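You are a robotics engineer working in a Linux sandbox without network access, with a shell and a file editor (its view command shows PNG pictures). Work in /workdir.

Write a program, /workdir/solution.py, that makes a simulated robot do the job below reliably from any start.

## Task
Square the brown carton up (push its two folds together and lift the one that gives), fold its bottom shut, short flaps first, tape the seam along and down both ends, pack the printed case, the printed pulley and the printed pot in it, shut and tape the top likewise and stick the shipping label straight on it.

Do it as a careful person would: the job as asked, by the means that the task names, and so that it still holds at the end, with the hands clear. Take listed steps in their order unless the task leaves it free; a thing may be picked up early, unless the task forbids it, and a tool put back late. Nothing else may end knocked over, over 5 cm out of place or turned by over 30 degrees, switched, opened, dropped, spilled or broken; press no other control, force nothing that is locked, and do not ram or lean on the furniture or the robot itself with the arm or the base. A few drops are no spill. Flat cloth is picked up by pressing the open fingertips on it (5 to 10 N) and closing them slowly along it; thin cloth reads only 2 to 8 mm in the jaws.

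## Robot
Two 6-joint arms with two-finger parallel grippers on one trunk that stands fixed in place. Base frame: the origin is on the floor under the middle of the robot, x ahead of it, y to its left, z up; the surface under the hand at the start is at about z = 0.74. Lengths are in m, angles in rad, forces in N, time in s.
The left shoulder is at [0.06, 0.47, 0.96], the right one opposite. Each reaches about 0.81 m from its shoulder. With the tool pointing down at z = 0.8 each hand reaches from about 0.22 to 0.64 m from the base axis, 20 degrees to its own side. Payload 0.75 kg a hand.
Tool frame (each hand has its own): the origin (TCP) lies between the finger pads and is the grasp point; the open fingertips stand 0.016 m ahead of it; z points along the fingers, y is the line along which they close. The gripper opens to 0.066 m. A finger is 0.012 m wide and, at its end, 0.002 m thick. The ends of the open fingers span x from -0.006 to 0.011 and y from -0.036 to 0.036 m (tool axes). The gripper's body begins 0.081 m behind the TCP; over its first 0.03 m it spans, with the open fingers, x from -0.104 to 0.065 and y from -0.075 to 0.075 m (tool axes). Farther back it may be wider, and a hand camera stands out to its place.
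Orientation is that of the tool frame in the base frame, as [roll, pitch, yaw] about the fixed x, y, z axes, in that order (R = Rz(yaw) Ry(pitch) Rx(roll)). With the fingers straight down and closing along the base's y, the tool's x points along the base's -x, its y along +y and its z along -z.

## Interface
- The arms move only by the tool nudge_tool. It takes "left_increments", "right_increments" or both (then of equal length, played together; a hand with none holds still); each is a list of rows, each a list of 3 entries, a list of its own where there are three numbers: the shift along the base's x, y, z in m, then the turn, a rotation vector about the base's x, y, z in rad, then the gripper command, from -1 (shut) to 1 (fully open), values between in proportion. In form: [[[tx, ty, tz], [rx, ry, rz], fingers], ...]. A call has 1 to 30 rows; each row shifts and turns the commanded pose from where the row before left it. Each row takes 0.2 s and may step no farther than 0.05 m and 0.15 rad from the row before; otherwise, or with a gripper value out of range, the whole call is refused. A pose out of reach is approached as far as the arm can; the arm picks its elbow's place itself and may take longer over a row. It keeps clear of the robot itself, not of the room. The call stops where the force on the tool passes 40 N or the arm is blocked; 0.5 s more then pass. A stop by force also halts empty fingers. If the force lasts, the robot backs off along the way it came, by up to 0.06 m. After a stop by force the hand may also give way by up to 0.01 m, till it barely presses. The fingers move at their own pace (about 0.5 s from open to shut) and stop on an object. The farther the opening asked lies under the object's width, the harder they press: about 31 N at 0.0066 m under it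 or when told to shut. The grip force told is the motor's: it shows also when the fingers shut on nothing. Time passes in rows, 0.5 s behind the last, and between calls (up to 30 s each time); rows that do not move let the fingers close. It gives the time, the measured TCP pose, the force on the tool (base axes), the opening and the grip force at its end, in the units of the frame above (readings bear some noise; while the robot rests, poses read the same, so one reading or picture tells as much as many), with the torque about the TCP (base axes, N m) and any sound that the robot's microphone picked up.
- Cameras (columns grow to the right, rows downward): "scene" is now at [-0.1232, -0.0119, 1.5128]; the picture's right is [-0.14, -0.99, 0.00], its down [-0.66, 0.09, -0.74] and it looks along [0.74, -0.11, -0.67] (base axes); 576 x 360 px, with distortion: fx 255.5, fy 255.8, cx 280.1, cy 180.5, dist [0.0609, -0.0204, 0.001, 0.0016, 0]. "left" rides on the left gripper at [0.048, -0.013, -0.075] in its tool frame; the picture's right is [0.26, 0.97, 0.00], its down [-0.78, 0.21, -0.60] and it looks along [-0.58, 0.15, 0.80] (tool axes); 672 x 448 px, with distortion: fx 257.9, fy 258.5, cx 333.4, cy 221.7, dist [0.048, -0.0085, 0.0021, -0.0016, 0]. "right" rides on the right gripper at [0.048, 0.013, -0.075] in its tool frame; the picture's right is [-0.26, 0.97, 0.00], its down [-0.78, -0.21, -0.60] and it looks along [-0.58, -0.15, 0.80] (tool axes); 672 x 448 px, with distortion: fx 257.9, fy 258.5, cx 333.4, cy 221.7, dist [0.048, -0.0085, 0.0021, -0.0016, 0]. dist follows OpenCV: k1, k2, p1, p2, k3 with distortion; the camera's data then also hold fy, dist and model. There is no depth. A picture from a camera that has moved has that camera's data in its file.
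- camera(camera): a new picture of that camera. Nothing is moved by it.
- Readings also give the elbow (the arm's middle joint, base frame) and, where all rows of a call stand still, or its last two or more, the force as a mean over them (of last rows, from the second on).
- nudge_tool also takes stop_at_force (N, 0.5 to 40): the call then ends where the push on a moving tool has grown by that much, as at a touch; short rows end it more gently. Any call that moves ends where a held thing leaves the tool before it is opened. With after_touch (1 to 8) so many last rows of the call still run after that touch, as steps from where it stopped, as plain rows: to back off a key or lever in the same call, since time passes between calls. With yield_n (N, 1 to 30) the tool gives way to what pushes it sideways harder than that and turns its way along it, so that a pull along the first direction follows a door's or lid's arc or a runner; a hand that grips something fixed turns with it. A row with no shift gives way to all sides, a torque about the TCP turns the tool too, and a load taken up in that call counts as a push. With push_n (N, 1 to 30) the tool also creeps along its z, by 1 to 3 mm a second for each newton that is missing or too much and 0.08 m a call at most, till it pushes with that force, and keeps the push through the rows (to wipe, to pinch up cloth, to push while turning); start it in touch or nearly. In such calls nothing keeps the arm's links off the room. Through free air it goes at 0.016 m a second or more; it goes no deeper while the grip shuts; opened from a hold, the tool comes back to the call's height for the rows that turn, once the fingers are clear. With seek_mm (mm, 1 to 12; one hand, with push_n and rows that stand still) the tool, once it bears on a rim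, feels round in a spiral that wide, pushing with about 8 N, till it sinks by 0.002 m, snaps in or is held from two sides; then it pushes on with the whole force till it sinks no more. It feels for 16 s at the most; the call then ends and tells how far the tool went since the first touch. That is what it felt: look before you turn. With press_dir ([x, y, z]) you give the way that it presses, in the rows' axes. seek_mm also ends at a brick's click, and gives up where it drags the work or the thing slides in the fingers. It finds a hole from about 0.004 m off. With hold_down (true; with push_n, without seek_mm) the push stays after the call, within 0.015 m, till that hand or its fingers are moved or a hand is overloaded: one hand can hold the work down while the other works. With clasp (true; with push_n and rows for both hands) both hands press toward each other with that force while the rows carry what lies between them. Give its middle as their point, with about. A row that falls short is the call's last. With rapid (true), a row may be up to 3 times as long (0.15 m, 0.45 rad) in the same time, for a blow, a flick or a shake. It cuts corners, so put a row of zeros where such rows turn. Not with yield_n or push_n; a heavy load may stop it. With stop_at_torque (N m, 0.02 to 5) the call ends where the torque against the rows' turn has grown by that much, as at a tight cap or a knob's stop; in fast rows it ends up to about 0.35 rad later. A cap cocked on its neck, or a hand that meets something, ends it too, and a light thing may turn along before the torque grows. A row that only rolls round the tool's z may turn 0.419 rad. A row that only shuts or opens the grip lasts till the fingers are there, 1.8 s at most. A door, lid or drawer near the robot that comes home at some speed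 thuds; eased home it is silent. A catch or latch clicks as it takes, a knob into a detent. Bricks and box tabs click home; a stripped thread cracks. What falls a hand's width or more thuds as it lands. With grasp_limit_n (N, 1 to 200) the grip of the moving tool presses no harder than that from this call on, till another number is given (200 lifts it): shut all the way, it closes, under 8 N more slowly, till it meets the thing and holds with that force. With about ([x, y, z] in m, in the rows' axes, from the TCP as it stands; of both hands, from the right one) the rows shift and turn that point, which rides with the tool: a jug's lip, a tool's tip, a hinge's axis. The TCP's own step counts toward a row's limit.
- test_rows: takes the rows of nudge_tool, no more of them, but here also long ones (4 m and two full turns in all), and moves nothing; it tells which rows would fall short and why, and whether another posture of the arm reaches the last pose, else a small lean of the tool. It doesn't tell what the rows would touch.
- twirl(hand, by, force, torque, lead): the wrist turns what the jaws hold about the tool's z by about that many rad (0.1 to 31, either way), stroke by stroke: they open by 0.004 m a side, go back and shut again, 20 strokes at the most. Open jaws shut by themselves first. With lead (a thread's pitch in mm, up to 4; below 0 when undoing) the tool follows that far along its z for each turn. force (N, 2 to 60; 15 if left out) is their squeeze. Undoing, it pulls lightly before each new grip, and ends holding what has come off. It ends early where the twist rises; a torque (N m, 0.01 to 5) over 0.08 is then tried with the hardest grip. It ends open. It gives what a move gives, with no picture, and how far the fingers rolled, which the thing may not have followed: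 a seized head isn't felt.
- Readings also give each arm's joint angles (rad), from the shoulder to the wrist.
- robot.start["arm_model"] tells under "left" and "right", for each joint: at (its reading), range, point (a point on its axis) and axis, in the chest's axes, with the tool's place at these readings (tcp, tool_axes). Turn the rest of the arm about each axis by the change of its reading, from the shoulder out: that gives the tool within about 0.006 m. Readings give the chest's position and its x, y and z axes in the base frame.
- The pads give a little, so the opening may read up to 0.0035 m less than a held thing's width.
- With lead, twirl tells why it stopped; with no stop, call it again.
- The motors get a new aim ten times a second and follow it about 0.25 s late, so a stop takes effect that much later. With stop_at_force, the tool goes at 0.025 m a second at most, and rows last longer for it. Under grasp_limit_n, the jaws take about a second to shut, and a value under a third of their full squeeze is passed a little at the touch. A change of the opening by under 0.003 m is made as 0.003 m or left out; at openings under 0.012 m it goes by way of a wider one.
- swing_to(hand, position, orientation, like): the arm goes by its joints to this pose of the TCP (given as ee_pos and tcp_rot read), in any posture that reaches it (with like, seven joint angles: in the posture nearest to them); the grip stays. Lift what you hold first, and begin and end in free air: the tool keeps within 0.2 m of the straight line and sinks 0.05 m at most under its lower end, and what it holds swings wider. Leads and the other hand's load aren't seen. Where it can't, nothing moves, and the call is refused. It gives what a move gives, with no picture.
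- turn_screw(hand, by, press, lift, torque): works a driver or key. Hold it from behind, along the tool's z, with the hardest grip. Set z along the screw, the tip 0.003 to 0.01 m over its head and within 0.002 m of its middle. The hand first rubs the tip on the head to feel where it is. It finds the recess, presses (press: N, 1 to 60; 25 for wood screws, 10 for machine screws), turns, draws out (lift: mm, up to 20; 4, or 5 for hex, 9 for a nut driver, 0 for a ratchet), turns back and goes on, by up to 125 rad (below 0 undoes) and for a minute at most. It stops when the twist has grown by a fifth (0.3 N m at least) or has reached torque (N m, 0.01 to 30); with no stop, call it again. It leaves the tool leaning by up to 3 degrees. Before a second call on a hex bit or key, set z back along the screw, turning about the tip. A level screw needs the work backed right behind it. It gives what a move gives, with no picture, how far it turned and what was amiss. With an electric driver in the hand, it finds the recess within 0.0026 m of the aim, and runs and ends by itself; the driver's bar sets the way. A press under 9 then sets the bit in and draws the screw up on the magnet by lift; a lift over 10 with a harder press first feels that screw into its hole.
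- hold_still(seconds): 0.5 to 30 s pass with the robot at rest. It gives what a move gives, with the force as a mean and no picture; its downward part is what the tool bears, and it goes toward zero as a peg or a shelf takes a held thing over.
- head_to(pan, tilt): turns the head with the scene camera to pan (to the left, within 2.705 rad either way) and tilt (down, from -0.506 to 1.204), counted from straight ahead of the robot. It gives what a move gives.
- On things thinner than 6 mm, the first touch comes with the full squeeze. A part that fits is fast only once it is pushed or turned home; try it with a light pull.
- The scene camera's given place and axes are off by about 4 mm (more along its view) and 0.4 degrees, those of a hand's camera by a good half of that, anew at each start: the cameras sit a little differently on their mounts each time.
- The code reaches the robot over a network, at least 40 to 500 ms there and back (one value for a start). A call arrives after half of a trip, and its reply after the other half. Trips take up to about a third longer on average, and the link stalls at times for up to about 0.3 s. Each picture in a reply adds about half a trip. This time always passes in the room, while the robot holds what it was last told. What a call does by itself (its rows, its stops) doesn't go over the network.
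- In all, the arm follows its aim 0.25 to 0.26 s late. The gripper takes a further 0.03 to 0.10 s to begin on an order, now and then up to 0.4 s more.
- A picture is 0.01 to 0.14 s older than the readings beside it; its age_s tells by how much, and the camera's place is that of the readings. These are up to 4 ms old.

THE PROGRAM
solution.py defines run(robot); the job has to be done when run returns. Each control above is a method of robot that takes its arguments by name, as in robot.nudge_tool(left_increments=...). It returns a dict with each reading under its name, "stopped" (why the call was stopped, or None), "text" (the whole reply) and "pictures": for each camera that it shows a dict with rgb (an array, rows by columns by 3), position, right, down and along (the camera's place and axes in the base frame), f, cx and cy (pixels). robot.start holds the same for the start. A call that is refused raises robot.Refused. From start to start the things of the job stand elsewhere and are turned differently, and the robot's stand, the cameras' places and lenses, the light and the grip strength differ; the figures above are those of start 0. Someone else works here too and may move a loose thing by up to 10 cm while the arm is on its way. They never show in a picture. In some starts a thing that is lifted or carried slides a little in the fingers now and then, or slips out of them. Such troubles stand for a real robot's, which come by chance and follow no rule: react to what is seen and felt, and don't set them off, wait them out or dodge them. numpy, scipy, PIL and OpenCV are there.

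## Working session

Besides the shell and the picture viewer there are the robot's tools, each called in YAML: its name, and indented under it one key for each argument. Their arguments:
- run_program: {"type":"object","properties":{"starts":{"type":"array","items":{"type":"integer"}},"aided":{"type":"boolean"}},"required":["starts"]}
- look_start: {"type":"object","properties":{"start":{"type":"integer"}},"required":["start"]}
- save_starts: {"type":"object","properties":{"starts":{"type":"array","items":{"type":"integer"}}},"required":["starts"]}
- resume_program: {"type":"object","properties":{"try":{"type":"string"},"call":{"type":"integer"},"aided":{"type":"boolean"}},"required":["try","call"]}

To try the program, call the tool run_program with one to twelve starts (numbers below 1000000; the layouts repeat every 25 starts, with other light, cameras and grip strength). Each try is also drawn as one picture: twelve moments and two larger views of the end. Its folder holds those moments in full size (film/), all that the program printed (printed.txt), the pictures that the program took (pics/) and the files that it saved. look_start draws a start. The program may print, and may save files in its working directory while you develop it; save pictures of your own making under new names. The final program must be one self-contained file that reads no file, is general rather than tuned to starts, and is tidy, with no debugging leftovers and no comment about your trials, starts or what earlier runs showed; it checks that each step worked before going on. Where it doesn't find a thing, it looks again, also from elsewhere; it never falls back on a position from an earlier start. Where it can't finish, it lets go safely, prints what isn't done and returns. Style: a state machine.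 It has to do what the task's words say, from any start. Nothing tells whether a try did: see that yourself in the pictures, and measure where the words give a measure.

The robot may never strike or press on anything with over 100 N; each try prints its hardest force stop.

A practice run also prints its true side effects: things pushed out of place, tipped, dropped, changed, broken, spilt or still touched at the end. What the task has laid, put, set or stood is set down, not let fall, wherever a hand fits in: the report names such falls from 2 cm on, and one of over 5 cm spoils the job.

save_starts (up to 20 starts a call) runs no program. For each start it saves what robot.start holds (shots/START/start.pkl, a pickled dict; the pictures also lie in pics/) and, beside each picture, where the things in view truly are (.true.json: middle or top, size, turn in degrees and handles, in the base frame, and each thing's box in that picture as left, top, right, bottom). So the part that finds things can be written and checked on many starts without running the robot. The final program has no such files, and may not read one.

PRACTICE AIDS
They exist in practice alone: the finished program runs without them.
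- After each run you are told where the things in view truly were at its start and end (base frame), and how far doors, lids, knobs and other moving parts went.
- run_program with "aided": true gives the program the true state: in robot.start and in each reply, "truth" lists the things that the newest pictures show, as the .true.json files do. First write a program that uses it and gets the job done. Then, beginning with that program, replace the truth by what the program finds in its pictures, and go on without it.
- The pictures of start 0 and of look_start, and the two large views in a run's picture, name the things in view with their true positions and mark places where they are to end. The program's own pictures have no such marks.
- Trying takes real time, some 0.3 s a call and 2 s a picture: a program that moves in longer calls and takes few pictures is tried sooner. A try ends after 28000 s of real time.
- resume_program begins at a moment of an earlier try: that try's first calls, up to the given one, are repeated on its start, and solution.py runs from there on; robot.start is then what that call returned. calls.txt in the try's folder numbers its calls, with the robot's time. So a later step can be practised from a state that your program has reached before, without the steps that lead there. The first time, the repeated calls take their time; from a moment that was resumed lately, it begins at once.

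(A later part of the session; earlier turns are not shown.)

```bash
cd /workdir; cat src/h_job.py
```

```text
# ---------------------------------------------------------------- the job

# Camera place, the point on the table it looks at (y toward the hand's own side), and roll.
SURVEY = (((0.30, 0.38, 1.08), (0.42, 0.36), 0.0), ((0.44, 0.38, 1.05), (0.55, 0.32), -0.3),
          ((0.44, 0.24, 1.08), (0.44, 0.34), 0.8), ((0.48, 0.32, 1.06), (0.50, 0.18), -1.3),
          ((0.47, 0.17, 1.06), (0.62, 0.08), -0.4), ((0.41, 0.12, 1.06), (0.45, -0.12), -1.3),
          ((0.28, 0.14, 1.07), (0.38, 0.10), 0.1), ((0.30, 0.24, 1.10), (0.55, 0.16), -0.1))


class Job:
    def __init__(self, robot):
        self.body = Body(robot)
        self.room = Room()
        self.carton = None
        self.parts = {}
        self.gun = self.label = None
        self.station = Carton((0.395, -0.075), rad(-40), -1)

    def rest_posture(self, hand):
        pose = vec(0.33, 0.45 * side(hand), 1.16), tilted(X, 25)
        return self.body.arms[hand].solve(pose, 1)

    def rest(self, *hands):
        self.body.go(**{h: self.rest_posture(h) for h in hands or HANDS})

    def survey(self):
        body = self.body
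        for h in HANDS:
            body.swing(h, self.rest_posture(h))
        body.take(body.robot.head_to(pan=0, tilt=0.85))
        views = []
        for stops in zip(SURVEY, SURVEY[4:] + SURVEY[:4]):
            body.go(**{h: looking(vec(*place) * (1, side(h), 1), vec(x, y * side(h), TABLE), roll * side(h))
                       for h, (place, (x, y), roll) in zip(HANDS, stops)})
            views += [(h, body.picture(h)) for h in HANDS]
        self.rest()
        scene = body.picture("scene")
        for camera in HANDS + ("scene",):
            body.gains[camera] = balance([view for h, view in views + [("scene", scene)] if h == camera])
        counts = calibrate(body.arms, views)
        rough, strength = find_flat_carton(scene)
        self.carton, fine = locate([view for _, view in views], rough, 0.018, 3)
        R = about_z(self.carton.yaw - rough.yaw)
        body.head = scene.p, scene.R = self.carton.centre + R @ (scene.p - rough.centre), R @ scene.R
        self.note("survey", counts, strength, fine, self.carton.centre - rough.centre)
        self.room.front, back = table_limits(scene)
        self.room.put("leaflet", vec(back + 0.1, 0, 0), 0, (0.2, 1.2), 1.0)
        self.note_things(scene)
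        return "place_flat"

    def note_things(self, scene):
        self.gun = find_gun(scene)
        self.parts = {name: find_part(scene, name) for name in PART_SIZES}
        self.label = find_feeder(scene)[:2]
        middle, yaw = self.gun
        self.room.put("gun handle", middle + about_z(yaw) @ HANDLE, yaw, (0.125, 0.03), TABLE + 0.045)
        self.room.put("gun roll", middle + about_z(yaw) @ HUB, yaw, (0.1, 0.1), TABLE + 0.058)
        self.room.put("gun roller", middle + about_z(yaw) @ ROLLER, yaw, (0.04, 0.04), TABLE + 0.058)
        middle, yaw = self.label
        self.room.put("feeder", middle + 0.026 * heading(yaw), yaw, (0.12, 0.12), FEEDER_TOP)
        self.room.put("label", middle, yaw, LABEL_SIZE, FEEDER_TOP)
        row = [place for place, _ in self.parts.values()]
        self.room.put("board", np.mean(row, 0), bearing(row[0] - row[2]), (0.3, 0.13), PART_FOOT)
        for name, (middle, yaw) in self.parts.items():
            self.room.put(name, middle, yaw, PART_SIZES[name], PART_FOOT + PART_SIZES[name][2])

    def reach(self, moves):
        """1 if the arms can follow these (hand, path) pairs with ease, below 0 if not at all."""
        least = 1.0
        for hand, path in moves:
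            if least > 0:
                least = min(least, self.body.best_posture(hand, path)[0] / 0.15)
        return least

    def choose_place(self, plans, cost, check=None):
        """The best place for a piece of work: (score, carton, option), or None.

        plans holds (carton, option, plan); plan(carton, option) gives the shapes that the carton
        will take and the (hand, path) pairs. Each is tried all over the table.
        """
        shifts = grid(vec(0.45, -0.045, 0), X, Y, (0.24, 0.33), 0.01).reshape(-1, 3)
        found = []
        for carton, option, plan in plans:
            shapes, moves = plan(carton, option)
            points = np.vstack([c.edges(0.04)[0] for c in shapes] + [gripper_points(path) for _, path in moves])
            away = np.vstack([shifts - carton.foot * LEVEL, np.zeros(3)])
            room = np.minimum(self.room.clearance(points, away) / 0.015,
                              (min(c.centre[0] for c in shapes) + away[:, 0] - self.room.front) / 0.05 - 1)
            for shift, ease in zip(away, np.minimum(room, 1)):
                if ease > -0.5:
                    place = carton.centre + shift
                    found.append((ease, cost(place, carton.yaw, option), place, carton, option, plan))
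        best = None
        for ease, price, place, carton, option, plan in sorted(found, key=lambda f: f[1] - f[0])[:1500]:
            if best and ease - price <= best[0]:
                break
            carton = carton.but(place=place)
            ease = min(ease, self.reach(plan(carton, option)[1]))
            if check and (not best or ease - price > best[0]):
                ease = min(ease, check(carton))
            if ease > -0.5 and (not best or ease - price > best[0]):
                best = ease - price, carton, option
        return best

    def plan_opening(self):
        """Where to open the carton, and how far to slide it meanwhile."""
        now = self.carton

        def cost(place, yaw, slide):
            way = norm(place - now.centre) + 0.15 * abs(wrap(yaw - now.yaw))
            return 3 * way + 0.1 * (way > 0) + abs(slide - 0.1)

        yaws = [now.yaw] + list(rad(np.arange(-125, -80, 6)))
        return self.choose_place([(now.but(yaw=yaw), slide, opening) for yaw in yaws for slide in (0.07, 0.1, 0.13)],
                                 cost, lambda flat: self.drag_way(flat)[1])

    def drag_way(self, goal):
        """The places that the flat carton passes on its way to a goal, and the ease of that way."""
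        now = self.carton
        if norm(goal.centre - now.centre) < 1e-6 and goal.yaw == now.yaw:
            return [], 1
        ways = []
        for aside in (np.zeros(3), -0.03 * X, 0.04 * Y - 0.02 * X, 0.04 * Y, -0.03 * Y):
            stops = [now.but(place=now.centre + (goal.centre - now.centre) * f + aside * min(1, 4 * f, 4 - 4 * f),
                             yaw=now.yaw + wrap(goal.yaw - now.yaw) * f) for f in np.linspace(0, 1, 9)]
            ease = min(1, self.room.clearance(np.vstack([c.outline() for c in stops[1:]])) / 0.01 + 0.7)
            ways.append((stops, min(ease, self.reach(drag_paths(stops, 0.012).items())) if ease > 0 else ease))
            if ways[-1][1] >= 1:
                break
        return strongest(ways)

    def see_carton(self, guess=None, reach=0.03, swing=10, shears=(0,)):
        carton, strength = locate([self.body.picture("scene")], guess or self.carton, reach, swing, shears)
        self.note("see", carton, strength)
        self.carton = carton
        return carton

    def place_flat(self):
        body = self.body
        _, goal, self.slide = self.plan_opening()
        stops = self.drag_way(goal)[0]
        self.note("goal", goal, self.slide)
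        if not stops:
            return "open_up"
        above, on = drag_paths(stops, 0.04), drag_paths(stops, 0.003)
        body.go(grip=dict(left=-1, right=-1), **{h: [shifted(above[h][0], 0.06 * Z)] + on[h] for h in HANDS})
        body.move(**{h: above[h][0] for h in HANDS})
        body.settle(*HANDS)
        body.move(**{h: on[h][0] for h in HANDS}, step=0.012)
        body.move(**on, step=0.012)
        body.move(**{h: [above[h][-1], shifted(above[h][-1], 0.1 * Z + 0.08 * side(h) * Y)] for h in HANDS})
        self.see_carton(goal)
        return "open_up"

    def open_up(self):
        """Pushes the folds together, lifts the right one, and goes well past square, for the card springs back."""
        body, u = self.body, self.carton.u
        carton = self.carton.but(place=self.carton.centre - 0.012 * u)
        rise = dict(left=0.0, right=0.0)

        def poses(hand, *stages):
            return [shifted(fold_poses(carton, self.slide, *stage)[hand], rise[hand] * Z) for stage in stages]

        def height(hand, stage):
            return (body.where(hand)[0] - poses(hand, stage)[0][0])[2]

        def span():
            (p, R), (q, S) = map(body.where, HANDS)
            return norm(p + R @ TIP - q - S @ TIP)

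        now = carton.shear
        body.go(grip=dict(left=0.2, right=0.2), **dict(opening(carton, self.slide)[1][:2]))
        body.move(left=poses("left", (now, 0, 0.025)), right=poses("right", (now, 0.04, 0.025)))
        body.settle(*HANDS)
        body.move(left=poses("left", (now, 0, 0.004)), right=poses("right", (now, 0.04)), step=0.006)
        body.touch(*HANDS[:1 + (now < 8)])
        rise["left"] = height("left", (now,))
        feel(self, "touch")
        if now < 8:
            rise["right"] = height("right", (now,)) + 0.004
            print(rise)
            for gap in (0.03, 0.022, 0.014):
                body.move(right=poses("right", (now, gap)), step=0.005)
                arm = body.arms["right"]
                feel(self, gap, ["right"])
                arm.trim = arm.trim + 0.6 * (arm.goal - arm.q) * (gap > 0.02)
        body.move(right=poses("right", (now, -0.004)), step=0.008)
        feel(self, "in")
        if now < 15:
            for force in (11, 14, 17):
                body.press(left=5 * u - 2 * Z, right=-force * u)
                flat = span()
                feel(self, "press")
                body.move(right=poses("right", (10,), (20,)) + [shifted(
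                    poses("right", (30,))[0], -self.slide / 6 * u)], step=0.008, push=dict(right=(2 - force) * u))
                feel(self, flat - span())
                if flat - span() > 0.006:
                    break
                body.move(right=poses("right", (5,)), step=0.015)
            else:
                raise Failed("the carton does not give")
        rise["left"] += 0.001
        body.move(left=poses("left", (30,)), right=poses("right", (30,)), push=dict(left=7 * u))
        for shear, force, down in ((45, 7, 1), (65, 5, 1), (85, 4, 3)):
            if shear > now:
                body.move(**{h: poses(h, (shear,)) for h in HANDS}, step=0.012,
                          push=dict(left=(force + 2) * u, right=-force * u - down * Z))
                feel(self, shear)
        body.move(left=poses("left", (85, 0.03, 0.015), (85, 0.1, 0.1)), push=dict(left=0 * u))
        feel(self, "away")
        for shear in (100, 115, 125, 135):
            body.move(right=poses("right", (shear,)), step=0.012, push=dict(right=-2 * u - 3 * Z))
            feel(self, shear, ["right"])
        body.move(right=poses("right", (120,), (105,), (90,), (80, 0.01), (80, 0.03, 0.1)), step=0.015,
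                  push=dict(right=0 * u))
        feel(self, "off", ["right"])
        self.rest()
        self.see_carton(opened(carton, self.slide, 85), 0.05, 12, (-20, -10, 0, 10))
        return "stand_up"

    def stand_up(self):
        body = self.body
        path = stand_path(self.carton, self.station)
        body.go(grip=dict(left=0.6), left=path)
        body.move(left=path[1])
        body.settle("left")
        feel(self, "before", ["left"])
        body.move(left=path[2], step=0.015)
        body.grip(left=-1)
        feel(self, body.width("left"), ["left"])
        if body.width("left") < 0.001:
            raise Failed("the flap is not in the fingers")
        for pose in path[3:]:
            body.move(left=pose, step=0.015, angle=0.08)
            feel(self, "lift", ["left"])
        body.grip(left=0)
        body.shift("left", 0.06 * Z)
        self.rest("left")
        self.see_carton(self.station.but(shear=self.carton.shear), 0.04, 12, (-6, 0, 6))
        return "fold_short"

    def fold_short(self):
        """Folds the short flaps in and pinches them against their walls, so that they stay down."""
        body = self.body
        paths = short_flap_paths(self.carton)
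        body.go(grip=dict(left=1, right=1), **paths)
        body.move(**{h: paths[h][1] for h in HANDS})
        body.settle(*HANDS)
        for k in (2, 4, 6):
            body.move(**{h: paths[h][k:k + 2] for h in HANDS}, step=0.012)
            feel(self, k)
        body.grip(left=-1, right=-1)
        feel(self, "%.4f %.4f" % (body.width("left"), body.width("right")))
        body.grip(left=1, right=1)
        body.move(**{h: shifted(paths[h][-1], 0.13 * Z) for h in HANDS}, step=0.015)
        self.rest()
        self.see_carton(self.carton.folded(90, 0).but(shear=90), 0.03, 10, (-4, 0, 4))
        return "fold_long"

    def fold_long(self):
        body = self.body
        (_, stop), (_, far), (_, near), (_, both) = long_flap_paths(self.carton)
        body.go(grip=dict(left=-1, right=1), left=far + both, right=stop + near)
        body.move(left=far[1], right=stop[1])
        body.settle(*HANDS)
        body.move(right=stop[2], step=0.012)
        body.move(left=far[2:4], step=0.012)
        feel(self, "far")
        body.move(left=far[4:], step=0.012, push=dict(left=-9 * Z))
        feel(self, "far")
        body.move(right=near[:2])
        body.move(right=near[2], step=0.012, push=dict(left=-12 * Z - 4 * self.carton.n))
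        body.move(right=near[3], step=0.012)
        feel(self, "near")
        body.move(right=near[4:6], step=0.012, push=dict(left=-9 * Z, right=-11 * Z))
        feel(self, "near")
        body.move(left=both[0], push=dict(left=0 * Z))
        body.move(left=both[1], grip=dict(left=1))
        body.move(left=both[2], step=0.012, push=dict(left=-14 * Z))
        feel(self, "both")
        body.move(right=near[6:], push=dict(right=0 * Z))
        self.rest("right")
        feel(self, "held")
        self.see_carton(self.carton.folded(90, 90))
        return "take_gun"

    def take_gun(self):
        body, arm = self.body, self.body.arms["right"]
        self.gun = find_gun(body.picture("scene"))
        path = gun_path(self.gun)
        body.go(grip=dict(right=1), right=path)
        self.note("gun", self.gun[0], deg(self.gun[1]))
        self.gun = find_handle(body.picture("right"), self.gun[1])
        self.note("gun", self.gun[0], deg(self.gun[1]), body.robot.T["red tape gun"]["centre"], body.robot.T["red tape gun"]["yaw"])
        self.roll_side = np.sign(arm.goal[5])
        path = gun_path(self.gun, self.roll_side)
        body.move(right=path[1])
        body.settle("right")
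        body.move(right=path[2], step=0.012)
        body.grip(right=-1)
        self.hold = Hold()
        for pose in path[3:]:
            arm.load = min(Hold.WEIGHT, arm.load[0] + 1.5), self.hold.middle
            body.move(right=pose, step=0.012)
        gshow(self, "up")
        body.move(right=swung(path[-1], self.hold.pose(self.carton, -0.165, 0.05, 0), np.sign(arm.goal[5])))
        gshow(self, "swung")
        body.settle("right")
        gshow(self, "settled")
        body.picture("left")
        return "tape"

    def roll(self, along, height, lean, ahead=0.0, down=0.0):
        """Sends the roller to a place, pressing ahead and down; gives how far the arm is off its aim in both."""
        body, carton = self.body, self.carton
        body.arms["right"].point = self.hold.roller
        force = -ahead * carton.u - down * Z
        body.move(right=self.hold.pose(carton, along, height, lean, force), step=0.008, angle=0.05,
                  push=dict(right=force))
        (p, R), (q, S) = body.where("right"), body.goal("right")
        off = p - q + (R - S) @ self.hold.roller
        gshow(self, f"{mm([along,height])} off{mm([-off@carton.u,off@carton.n,off[2]])}", False)
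        return -off @ carton.u, off[2]

    def tape(self):
        body, carton = self.body, self.carton
        wall = END + 0.012
        body.move(right=self.hold.pose(carton, -0.15, -0.045, -2), step=0.02)
        body.settle("right")
        self.roll(-wall, -0.045, -2, 4.5)
        held = self.roll(-wall, -0.006, -2, 4.5, -1.5)[0]
        for height in np.arange(-0.002, 0.04, 0.004):
            ahead, up = self.roll(-wall, height, -2, 4.5, -1.5)
            if ahead > held + 0.01:
                break
        else:
            raise Failed("the roller does not come over the edge")
        top = height + up
        self.roll(-0.1, top, 0, 3.5, 2)
        self.roll(-0.085, top, 0, 3, 7)
        self.roll(-0.05, top, 2, 3, 7)
        self.roll(-0.015, top, 5, 3, 7)
        self.roll(-0.015, top, 5, 1, 7)
        self.top = top
        return "tape2"

    def tape2(self):
        body, carton, top = self.body, self.carton, self.top
        off = over_lid(carton, 0, 35, (-0.08, 0.002, 0.03), (-0.11, 0.05, 0.07), (-0.09, 0.12, 0.07))
        beside = over_lid(carton, -50, 50, (-0.01, 0.09, 0.04), (-0.01, 0.055, 0.025), (-0.01, 0.055, 0))
        body.move(left=off[0], push=dict(left=0 * Z))
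        body.move(left=off[1:] + beside[:2], grip=dict(left=-1))
        body.move(left=beside[2], step=0.012, push=dict(left=-14 * Z))
        gshow(self, "beside")
        self.roll(0.04, top, 24, 3, 7)
        level = self.roll(END - 0.025, top, 47, 3, 7)[1]
        for along in np.arange(END - 0.02, END + 0.045, 0.004):
            if self.roll(along, top, 47, 3, 7)[1] < level - 0.004:
                break
        else:
            raise Failed("the roller does not go over the far edge")
        self.roll(END + 0.012, top - 0.02, 47, -4, 3)
        self.roll(END + 0.012, top - 0.04, 47, -4.5, 2)
        self.roll(END + 0.012, top - 0.062, 47, -4.5, 2)
        self.roll(END + 0.02, top - 0.06, 47)
        body.move(right=[self.hold.pose(carton, 0.15, -0.05, 47), self.hold.pose(carton, 0.15, 0.09, 30)], step=0.015)
        gshow(self, "off")
        return "put_gun"

    def put_gun(self):
        body, arm, carton = self.body, self.body.arms["right"], self.carton
        body.move(left=over_lid(carton, -50, 50, (-0.01, 0.06, 0.03), (-0.03, 0.16, 0.12)), push=dict(left=0 * Z))
        self.rest("left")
        path = gun_path(self.gun, self.roll_side, self.hold.pivot)
        over = self.hold.pose(carton, -0.15, 0.09, 0)
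        body.move(right=swung(over, path[-1], -self.roll_side))
        for pose in path[-2:1:-1]:
            body.move(right=pose, step=0.012)
            gshow(self, "down", False)
            arm.load = max(0, arm.load[0] - 1), self.hold.middle
        body.grip(right=1)
        body.move(right=path[1::-1])
        self.rest("right")
        self.note("gun", *find_gun(body.picture("scene")))
        return "turn_over"

    def note(self, *what):
        pass
```

```bash
cd /workdir; cat src/c_view.py src/d_carton.py src/e_things.py
```

```text
# ---------------------------------------------------------------- cameras

class View:
    """An undistorted picture and the pose of its camera."""

    def __init__(self, picture, gains=1.0):
        self.p = np.array(picture["position"], float)
        self.R = Rotation.from_matrix(
            np.column_stack([picture["right"], picture["down"], picture["along"]])).as_matrix()
        self.given = self.p, self.R
        self.focal = vec(picture["f"], picture.get("fy", picture["f"]))
        self.centre = vec(picture["cx"], picture["cy"])
        K = np.eye(3)
        K[:2, :2], K[:2, 2] = np.diag(self.focal), self.centre
        self.raw = cv2.undistort(np.ascontiguousarray(picture["rgb"]), K,
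                                 np.array(picture.get("dist", np.zeros(5)), float))
        self.joints = None
        self.develop(gains)

    def develop(self, gains):
        """Takes out the camera's brightness and colour cast, and finds the edges."""
        self.rgb = np.clip(self.raw * gains, 0, 255).astype(np.uint8)
        self.hsv = cv2.cvtColor(self.rgb, cv2.COLOR_RGB2HSV)
        smooth = cv2.GaussianBlur(self.rgb.astype(np.float32), (0, 0), 0.8) + 8
        # the robot is dark and grey, and so is whatever the picture does not cover
        self.dark = (smooth[..., 0] < 1.3 * smooth[..., 2]) & (smooth.max(2) < 95)
        shade = np.log(smooth @ vec(0.25, 0.35, 0.4).astype(np.float32))
        self.slope = np.dstack([cv2.Sobel(shade, cv2.CV_32F, *order) / 4 for order in ((1, 0), (0, 1))]
                               + [np.ones_like(shade)])
        self.slope[ndimage.binary_dilation(self.dark, iterations=2, border_value=1)] = 0

    def project(self, points):
        local = (points - self.p) @ self.R
        return local[..., :2] / np.maximum(local[..., 2:], 1e-3) * self.focal + self.centre

    def rays(self, pixels):
        flat = (np.asarray(pixels, float) - self.centre) / self.focal
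        return np.concatenate([flat, np.ones(flat.shape[:-1] + (1,))], -1) @ self.R.T

    def on_plane(self, pixels, point, normal=Z):
        rays = self.rays(pixels)
        return self.p + rays * ((point - self.p) @ normal / (rays @ normal))[..., None]

    def sample(self, points, image=None):
        """The picture's values at a 2-d array of points; zero outside it."""
        pixels = self.project(points).astype(np.float32)
        return cv2.remap(self.rgb if image is None else image, pixels, None, cv2.INTER_LINEAR)


def grid(origin, first, second, sizes, step):
    """Points on a plane; the array's rows run along the first axis."""
    a, b = (np.arange(-size / 2, size / 2, step) for size in sizes)
    return origin + a[:, None, None] * first + b[None, :, None] * second


def balance(views):
    """Gains that give the table its usual colour in the pictures of one camera."""
    points = grid(vec(0.48, 0, TABLE), X, Y, (0.36, 0.9), 0.01)
    rgb = np.vstack([view.sample(points, view.raw).reshape(-1, 3) for view in views]).astype(float)
    gains = vec(200, 168, 126) / np.percentile(rgb[(rgb[:, 0] > 1.15 * rgb[:, 2]) & (rgb[:, 0] > 70)], 70, axis=0)
    for view in views:
        view.develop(gains)
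    return gains


def grain_marks(view):
    """Marks in the table's grain: their places as seen from this view, and what they look like."""
    points = grid(vec(0.52, 0, TABLE), X, Y, (0.66, 1.4), 0.001)
    grey = cv2.cvtColor(view.sample(points), cv2.COLOR_RGB2GRAY)
    usable = (grey > 70) & (norm(points - view.p, axis=2) < 0.6)
    keys, looks = cv2.SIFT_create(1500, contrastThreshold=0.01).detectAndCompute(
        grey, cv2.erode(usable.astype(np.uint8), np.ones((13, 13))))
    pixels = np.array([key.pt[::-1] for key in keys]).reshape(-1, 2)
    return points[0, 0] + 0.001 * np.pad(pixels, ((0, 0), (0, 1))), looks


def shared_marks(a, b):
    """Places of the marks that two views have in common, as each of them sees them."""
    near = (np.abs(a[0][:, None, 0] - b[0][:, 0]) < 0.07) & (np.abs(a[0][:, None, 1] - b[0][:, 1]) < 0.07)
    if near.sum() < 1000:
        return None
    pairs = [(m[0].queryIdx, m[0].trainIdx)
             for m in cv2.BFMatcher().knnMatch(a[1], b[1], 2, mask=near.astype(np.uint8))
             if len(m) == 2 and m[0].distance < 0.75 * m[1].distance]
    if len(pairs) < 15:
        return None
    first, second = (marks[0][list(index)] for marks, index in zip((a, b), zip(*pairs)))
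    good = cv2.findHomography(first[:, :2], second[:, :2], cv2.RANSAC, 0.001)[1]
    if good is None or good.sum() < 12:
        return None
    good = np.flatnonzero(good)
    good = good[np.linspace(0, len(good) - 1, min(len(good), 40)).astype(int)]
    return first[good], second[good]


def calibrate(arms, views):
    """Finds the errors of joints and camera mounts that make all views of the table agree.

    views is a list of (hand, View). Returns the numbers of agreeing marks for the two hands.
    """
    marks = [grain_marks(view) for _, view in views]
    index, rays = [], []
    for i, j in itertools.combinations(range(len(views)), 2):
        shared = shared_marks(marks[i], marks[j])
        if shared:
            index += [(i, j)] * len(shared[0])
            rays.append(np.stack([(points - views[k][1].p) @ views[k][1].R
                                  for k, points in zip((i, j), shared)], 1))
    if not rays:
        return [0, 0]
    index, rays = np.array(index), np.vstack(rays)
    spread = np.tile([0.005, 0.003, 0.003] + [0.04] * 3 + [0.0025] * 3 + [0.005] * 3, 2)
    heights = np.array([view.p[2] for _, view in views])[index].sum(1) - 2 * TABLE

    def errors(x):
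        x = dict(zip(HANDS, (x * spread).reshape(2, 12)))
        p, R = map(np.array, zip(*(arms[h].camera(view, x[h][:6], x[h][6:]) for h, view in views)))
        p, d = p[index], np.einsum("nkij,nkj->nki", R[index], rays)
        hits = p[..., :2] + d[..., :2] * (TABLE - p[..., 2:]) / d[..., 2:]
        return (hits[:, 0] - hits[:, 1]) * (heights / (p[..., 2].sum(1) - 2 * TABLE))[:, None]

    x = np.zeros(24)
    for tolerance in (0.03, 0.01, 0.004, 0.002, 0.002, 0.002):
        e = errors(x)
        J = np.array([(errors(x + 1e-4 * dx) - e).ravel() / 1e-4 for dx in np.eye(24)])
        weight = np.repeat(1 / (1 + (norm(e, axis=1) / tolerance) ** 2), 2) / 0.004 ** 2
        x -= np.linalg.solve((J * weight) @ J.T + np.eye(24), (J * weight) @ e.ravel() + x)
    for h, found in zip(HANDS, (x * spread).reshape(2, 12)):
        arm = arms[h]
        arm.goal, arm.q = arm.goal + found[:6] - arm.offset, arm.q + found[:6] - arm.offset
        arm.offset, arm.mount = found[:6], found[6:]
    for h, view in views:
        view.p, view.R = arms[h].camera(view, arms[h].offset, arms[h].mount)
    agreeing = index[norm(errors(x), axis=1) < 0.003]
    return [sum(views[i][0] == h for i in agreeing.ravel()) for h in HANDS]


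# ---------------------------------------------------------------- the carton

class Carton:
    """Where the carton is and how it is folded.

    Its axes: u along its length, v from bottom to top, w from the front wall to the back wall.
    `shear` is the angle between the walls; `flaps` holds how far the short and the long flaps
    are folded in, at the bottom and at the top.
    """
    LENGTH, WIDTH, BOARD = 0.22, 0.15, 0.0035       # inside, and the board's thickness
    SHORT_HINGE, LONG_HINGE, FLAP = 0.0465, 0.0505, 0.0755

    def __init__(self, place, yaw, up, shear=90, flaps=((0, 0), (0, 0))):
        """up: 0 lying on its front wall, -1 bottom up, 1 top up."""
        self.yaw, self.up, self.shear, self.flaps = yaw, up, shear, flaps
        self.u = heading(yaw)
        self.n = np.cross(Z, self.u)
        self.v = up * Z if up else self.n
        self.w = np.cross(self.u, self.v)
        self.R = np.column_stack([self.u, self.v, self.w])
        if not up:
            height = self.WIDTH / 2 * np.sin(rad(shear)) + self.BOARD
        else:
            height = self.LONG_HINGE + (self.BOARD if flaps[up < 0][1] > 45 else self.FLAP)
        self.centre = vec(place[0], place[1], TABLE + height)
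        self.foot = vec(place[0], place[1], TABLE)
        self.lid = self.centre + (self.LONG_HINGE + self.BOARD) * Z

    def but(self, **changes):
        return Carton(**{**dict(place=self.centre, yaw=self.yaw, up=self.up, shear=self.shear,
                                flaps=self.flaps), **changes})

    def folded(self, short, long):
        """The same carton with the flaps of its upper end folded so far."""
        flaps = list(self.flaps)
        flaps[self.up > 0] = short, long
        return self.but(flaps=tuple(flaps))

    def panels(self):
        """Outer faces of walls and flaps, each as a corner, two sides and whether it is a flap."""
        rise = self.u * np.cos(rad(self.shear)) + self.w * np.sin(rad(self.shear))
        corner = self.centre - self.LENGTH / 2 * self.u - self.WIDTH / 2 * rise
        panels = []
        for k, side in enumerate((self.LENGTH * self.u, self.WIDTH * rise,
                                  -self.LENGTH * self.u, -self.WIDTH * rise)):
            along = unit(side)
            out = np.cross(self.v, along)
            hinge = (self.LONG_HINGE, self.SHORT_HINGE)[k % 2]
            panels.append((corner + self.BOARD * out - hinge * self.v, side, 2 * hinge * self.v, False))
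            for end, angles in zip((-self.v, self.v), self.flaps):
                a = rad(angles[1 - k % 2])
                face = out * np.cos(a) + end * np.sin(a)
                panels.append((corner + hinge * end + self.BOARD * face + 0.003 * along, side - 0.006 * along,
                               self.FLAP * (end * np.cos(a) - out * np.sin(a)), True))
            corner = corner + side
        return panels

    def edges(self, spacing=0.012):
        """Points on the edges that show in pictures, and the edges' directions."""
        points, directions = [], []
        for corner, a, b, flap in self.panels():
            lines = [(corner, b), (corner + a, b)]
            if flap:
                lines.append((corner + b, a))
                if abs(unit(b) @ self.v) < 0.8:
                    lines.append((corner, a))
            for start, side in lines:
                count = int(norm(side) / spacing)
                points.append(start + np.outer((np.arange(count) + 0.5) / count, side))
                directions.append(np.tile(unit(side), (count, 1)))
        return np.vstack(points), np.vstack(directions)

    def outline(self):
        """Points round the carton where it meets the table."""
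        half = (self.LENGTH / 2 + self.WIDTH / 2 * abs(np.cos(rad(self.shear))) + self.BOARD,
                self.WIDTH / 2 + self.BOARD if self.up else self.LONG_HINGE + self.FLAP)
        line, ends = np.linspace(-1, 1, 9), np.repeat([-1, 1], 9)
        ring = np.vstack([np.column_stack([np.tile(line, 2), ends]), np.column_stack([ends, np.tile(line, 2)])])
        return self.foot + ring * half @ np.array([self.u, self.n])

    def hides(self, points, eye):
        hidden = np.zeros(len(points), bool)
        sight = eye - points
        for corner, a, b, _ in self.panels():
            normal = unit(np.cross(a, b))
            f = (corner - points) @ normal / (sight @ normal + 1e-9)
            hit = points + f[:, None] * sight - corner
            hidden |= ((f * norm(sight, axis=1) > 0.002) & (f < 1)
                       & (np.abs(hit @ unit(a) - norm(a) / 2) < norm(a) / 2 + 0.002)
                       & (np.abs(hit @ unit(b) - norm(b) / 2) < norm(b) / 2 - 0.001))
        return hidden


def support(views, carton, shifts=np.zeros((1, 3)), spacing=0.012):
    """How strongly the pictures show the carton's edges, for each shift of the carton."""
    points, directions = carton.edges(spacing)
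    total, count = 0.0, 0.0
    for view in views:
        seen = ~carton.hides(points, view.p) & ((points - view.p) @ view.R[:, 2] > 0.05)
        if not seen.any():
            continue
        along = view.project(points[seen] + 0.001 * directions[seen]) - view.project(points[seen])
        along /= norm(along, axis=1, keepdims=True) + 1e-9
        slope = view.sample(points[seen] + shifts[:, None], view.slope)
        across = np.abs(slope[..., 0] * along[:, 1] - slope[..., 1] * along[:, 0])
        askew = np.abs(slope[..., 0] * along[:, 0] + slope[..., 1] * along[:, 1])
        clear = np.maximum(across - askew, 0)
        total += (clear / (clear + 0.08) + 0.2 * (1 - slope[..., 2])).sum(1)
        count += seen.sum()
    return total / max(count, 1)


def search(views, guess, reach, swing, step=0.003, spacing=0.012):
    """The carton near a guess, within so many metres and degrees; and its support."""
    shifts = grid(np.zeros(3), X, Y, np.broadcast_to(2 * np.array(reach) + 1e-6, 2), step).reshape(-1, 3)
    best = (-1, guess)
    for angle in np.arange(-rad(swing), rad(swing) + 1e-6, step / 0.13):
        carton = guess.but(yaw=guess.yaw + angle)
        scores = support(views, carton, shifts, spacing)
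        if scores.max() > best[0]:
            best = scores.max(), carton.but(place=carton.centre + shifts[scores.argmax()])
    return best[::-1]


def strongest(found):
    return max(found, key=lambda pair: pair[1])


def locate(views, guess, reach=0.03, swing=10, shears=(0,)):
    """As search, but finely; and the shear may differ from the guess by one of these angles."""
    rough = strongest(search(views, guess.but(shear=guess.shear + s), reach, swing) for s in shears)[0]
    return strongest(search(views, rough.but(shear=rough.shear + s), 0.003, 1.5, 0.001)
                     for s in ((-3, -1.5, 0, 1.5, 3) if len(shears) > 1 else (0,)))


def find_flat_carton(view):
    """The flat carton: a plain brown oblong on the grained table. Its slots tell which way round it lies."""
    step = 0.005
    points = grid(vec(0.48, 0, TABLE + 0.01), X, Y, (0.8, 1.1), step)
    shade = np.log(view.sample(points).astype(np.float32) + 8)
    grain = np.abs(cv2.Laplacian(shade[..., 2], cv2.CV_32F))
    brown = (shade[..., 0] - shade[..., 2] > 0.3) & (shade[..., 0] > np.log(80))
    tint = shade[..., 0] - 2 * shade[..., 2]
    likely = brown * (np.clip(1 - grain / 0.06, 0, 1) + np.clip((tint - np.median(tint[brown])) / 0.2, -1, 1))
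    cells, best = grid(np.zeros(3), X, Y, (0.505, 0.505), step) + step / 2, (-np.inf,)
    for yaw in np.arange(0, np.pi, rad(3)):
        outside = (np.abs(cells @ about_z(yaw)) - (0.185, 0.126, 1)).max(2)
        scores = cv2.filter2D(likely, -1, 1.0 * (outside < 0) - 0.7 * (np.abs(outside - 0.015) < 0.015),
                              borderType=cv2.BORDER_CONSTANT)
        if scores.max() > best[0]:
            best = scores.max(), points.reshape(-1, 3)[scores.argmax()], yaw
    return strongest(locate([view], Carton(best[1], yaw, 0, 2), 0.03, 8) for yaw in (best[2], best[2] - np.pi))


# ---------------------------------------------------------------- the other things

HUES = {"gun": (0, 7, 125), "pulley": (68, 20, 80), "case": (107, 10, 110), "pot": (131, 12, 90)}
PART_SIZES = {"case": (0.081, 0.053, 0.028), "pulley": (0.052, 0.052, 0.03), "pot": (0.054, 0.054, 0.04)}
PART_FOOT = TABLE + 0.009
LABEL_SIZE, FEEDER_TOP = (0.114, 0.076), TABLE + 0.075
# The tape gun's axes: x toward its nose, z along its roll.
HUB, HANDLE, ROLLER = vec(0.035, 0.008, 0), vec(-0.094, -0.016, 0), vec(0.141, -0.05, 0)


def coloured(view, name):
    hue, spread, saturation = HUES[name]
    return ((np.abs(wrap(view.hsv[..., 0] - float(hue), 180)) <= spread)
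            & (view.hsv[..., 1] > saturation) & (view.hsv[..., 2] > 25))


def patches(view, mask, height, least, most):
    """Patches of a mask over the table whose area (m2) is within bounds, the largest first.

    Each comes as its pixels, laid on the level plane at this height.
    """
    count, labels, stats, _ = cv2.connectedComponentsWithStats(mask.astype(np.uint8))
    found = []
    for k in np.flatnonzero(stats[:, 4] > 15)[1:]:
        pixels = np.argwhere(labels == k)[:, ::-1]
        points = view.on_plane(pixels, height * Z)
        middle = points.mean(0)
        depth = (middle - view.p) @ view.R[:, 2]
        area = len(pixels) * depth ** 3 / view.focal.prod() / norm(middle - view.p)
        if 0.15 < middle[0] < 0.8 and abs(middle[1]) < 0.68 and least < area < most:
            found.append((area, points))
    return [points for _, points in sorted(found, key=lambda f: -f[0])]


def find_part(view, name):
    """Middle of a part and the bearing of its longer side, or None."""
    found = patches(view, coloured(view, name), PART_FOOT + 0.55 * PART_SIZES[name][2], 0.001, 0.007)
    if not found:
        return None
    outline = cv2.boxPoints(cv2.minAreaRect(found[0][:, :2].astype(np.float32)))
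    return found[0].mean(0), bearing(max(outline[1] - outline[0], outline[2] - outline[1], key=norm))


def find_gun(view):
    """Middle and bearing of the lying tape gun, from its red hub and handle; or None."""
    red = patches(view, coloured(view, "gun"), TABLE + 0.056, 0.0015, 0.007)
    for hub, handle in itertools.permutations(red, 2):
        long_hub, long_handle = (np.sqrt(np.linalg.eigvalsh(np.cov(p.T))[-1]) for p in (hub, handle))
        hub, handle = hub.mean(0), view.on_plane(view.project(handle.mean(0)), (TABLE + 0.029) * Z)
        if long_hub < 0.026 < long_handle and abs(norm((hub - handle)[:2]) - norm(HUB - HANDLE)) < 0.015:
            yaw = bearing(hub - handle) - bearing(HUB - HANDLE)
            return vec(*((hub + handle - about_z(yaw) @ (HUB + HANDLE)) / 2)[:2], TABLE + 0.029), yaw
    return None


def find_handle(view, yaw):
    """As find_gun, from a near view of the handle alone and its rough bearing."""
    for points in patches(view, coloured(view, "gun"), TABLE + 0.038, 0.0015, 0.005):
        way = np.linalg.eigh(np.cov(points.T))[1][:, -1]
        way *= np.sign(way @ heading(yaw))
        low, high = np.percentile(points @ way, (1, 99))
        if 0.1 < high - low < 0.135:
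            middle = points.mean(0) + ((low + high) / 2 - points.mean(0) @ way) * way
            return vec(*(middle - about_z(bearing(way)) @ HANDLE)[:2], TABLE + 0.029), bearing(way)
    return None


def whiteness(rgb):
    """1 for white paper, 0 for card, wood and whatever is dark."""
    rgb = rgb.astype(np.float32) + 1
    return np.clip((rgb[..., 2] / rgb[..., 0] - 0.72) / 0.12, 0, 1) * np.clip((rgb[..., 0] - 100) / 40, 0, 1)


def best_oblong(view, image, near, reach, yaws, step, fit):
    """Where on a level plane an image best shows the label: place, bearing and score.

    fit(mean, outside, x, y) gives the scores; mean(cells) is the image's mean over these cells,
    which lie so far outside the label's outline, at x along it and y across it.
    """
    points = grid(near, X, Y, (2 * reach + 0.18,) * 2, step)
    plane = view.sample(points, image.astype(np.float32))
    cells = grid(np.zeros(3), X, Y, ((2 * int(0.09 / step) + 0.5) * step,) * 2, step) + step / 4
    found = []
    for yaw in yaws:
        x, y, _ = np.moveaxis(cells @ about_z(yaw), 2, 0)
        scores = fit(lambda part: cv2.filter2D(plane, -1, part / part.sum(), borderType=cv2.BORDER_CONSTANT),
                     np.maximum(np.abs(x) - LABEL_SIZE[0] / 2, np.abs(y) - LABEL_SIZE[1] / 2), x, y)
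        found.append((points.reshape(-1, 3)[scores.argmax()], yaw, float(scores.max())))
    return max(found, key=lambda f: f[2])


def find_feeder(view):
    """The label on its feeder, by the dark rim round its held end. Its bearing points to that end."""
    def fit(mean, outside, x, y):
        rim = (np.abs(outside - 0.01) < 0.007) & (x > -0.02)
        sides = [mean(rim & side) for side in (y > 0.04, y < -0.04, x > 0.06)]
        return np.min(sides, 0) - mean(outside < -0.002)

    return best_oblong(view, (view.dark & view.raw.any(2)) - whiteness(view.rgb), vec(0.55, 0, FEEDER_TOP), 0.4,
                       rad(np.arange(-90, 90, 4)), 0.003, fit)


def find_label(view, near, yaw, reach=0.02, swing=10):
    """The white label near a place, by its outline."""
    def fit(mean, outside, x, y):
        return mean(np.abs(outside + 0.002) < 0.002) - mean(np.abs(outside - 0.002) < 0.002)

    return best_oblong(view, whiteness(view.rgb), near, reach,
                       yaw + rad(np.arange(-swing, swing + 0.1, 1)), 0.001, fit)


def table_limits(view):
    """The x of the table's front edge, and of the white leaflet or wall behind the work."""
    points = grid(vec(0.55, 0, TABLE), X, Y, (0.8, 0.8), 0.004)
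    rgb = view.sample(points).astype(np.float32)
    wood = (rgb[..., 0] > 1.2 * rgb[..., 2]) & (rgb[..., 0] > 130)
    white = ndimage.binary_opening(whiteness(rgb) > 0.5, np.ones((1, 30)))
    xs = points[:, 0, 0]
    return xs[(wood.mean(1) > 0.5).argmax()], xs[((white.any(1) & (xs > 0.6)) | (xs > 0.85)).argmax()]
```

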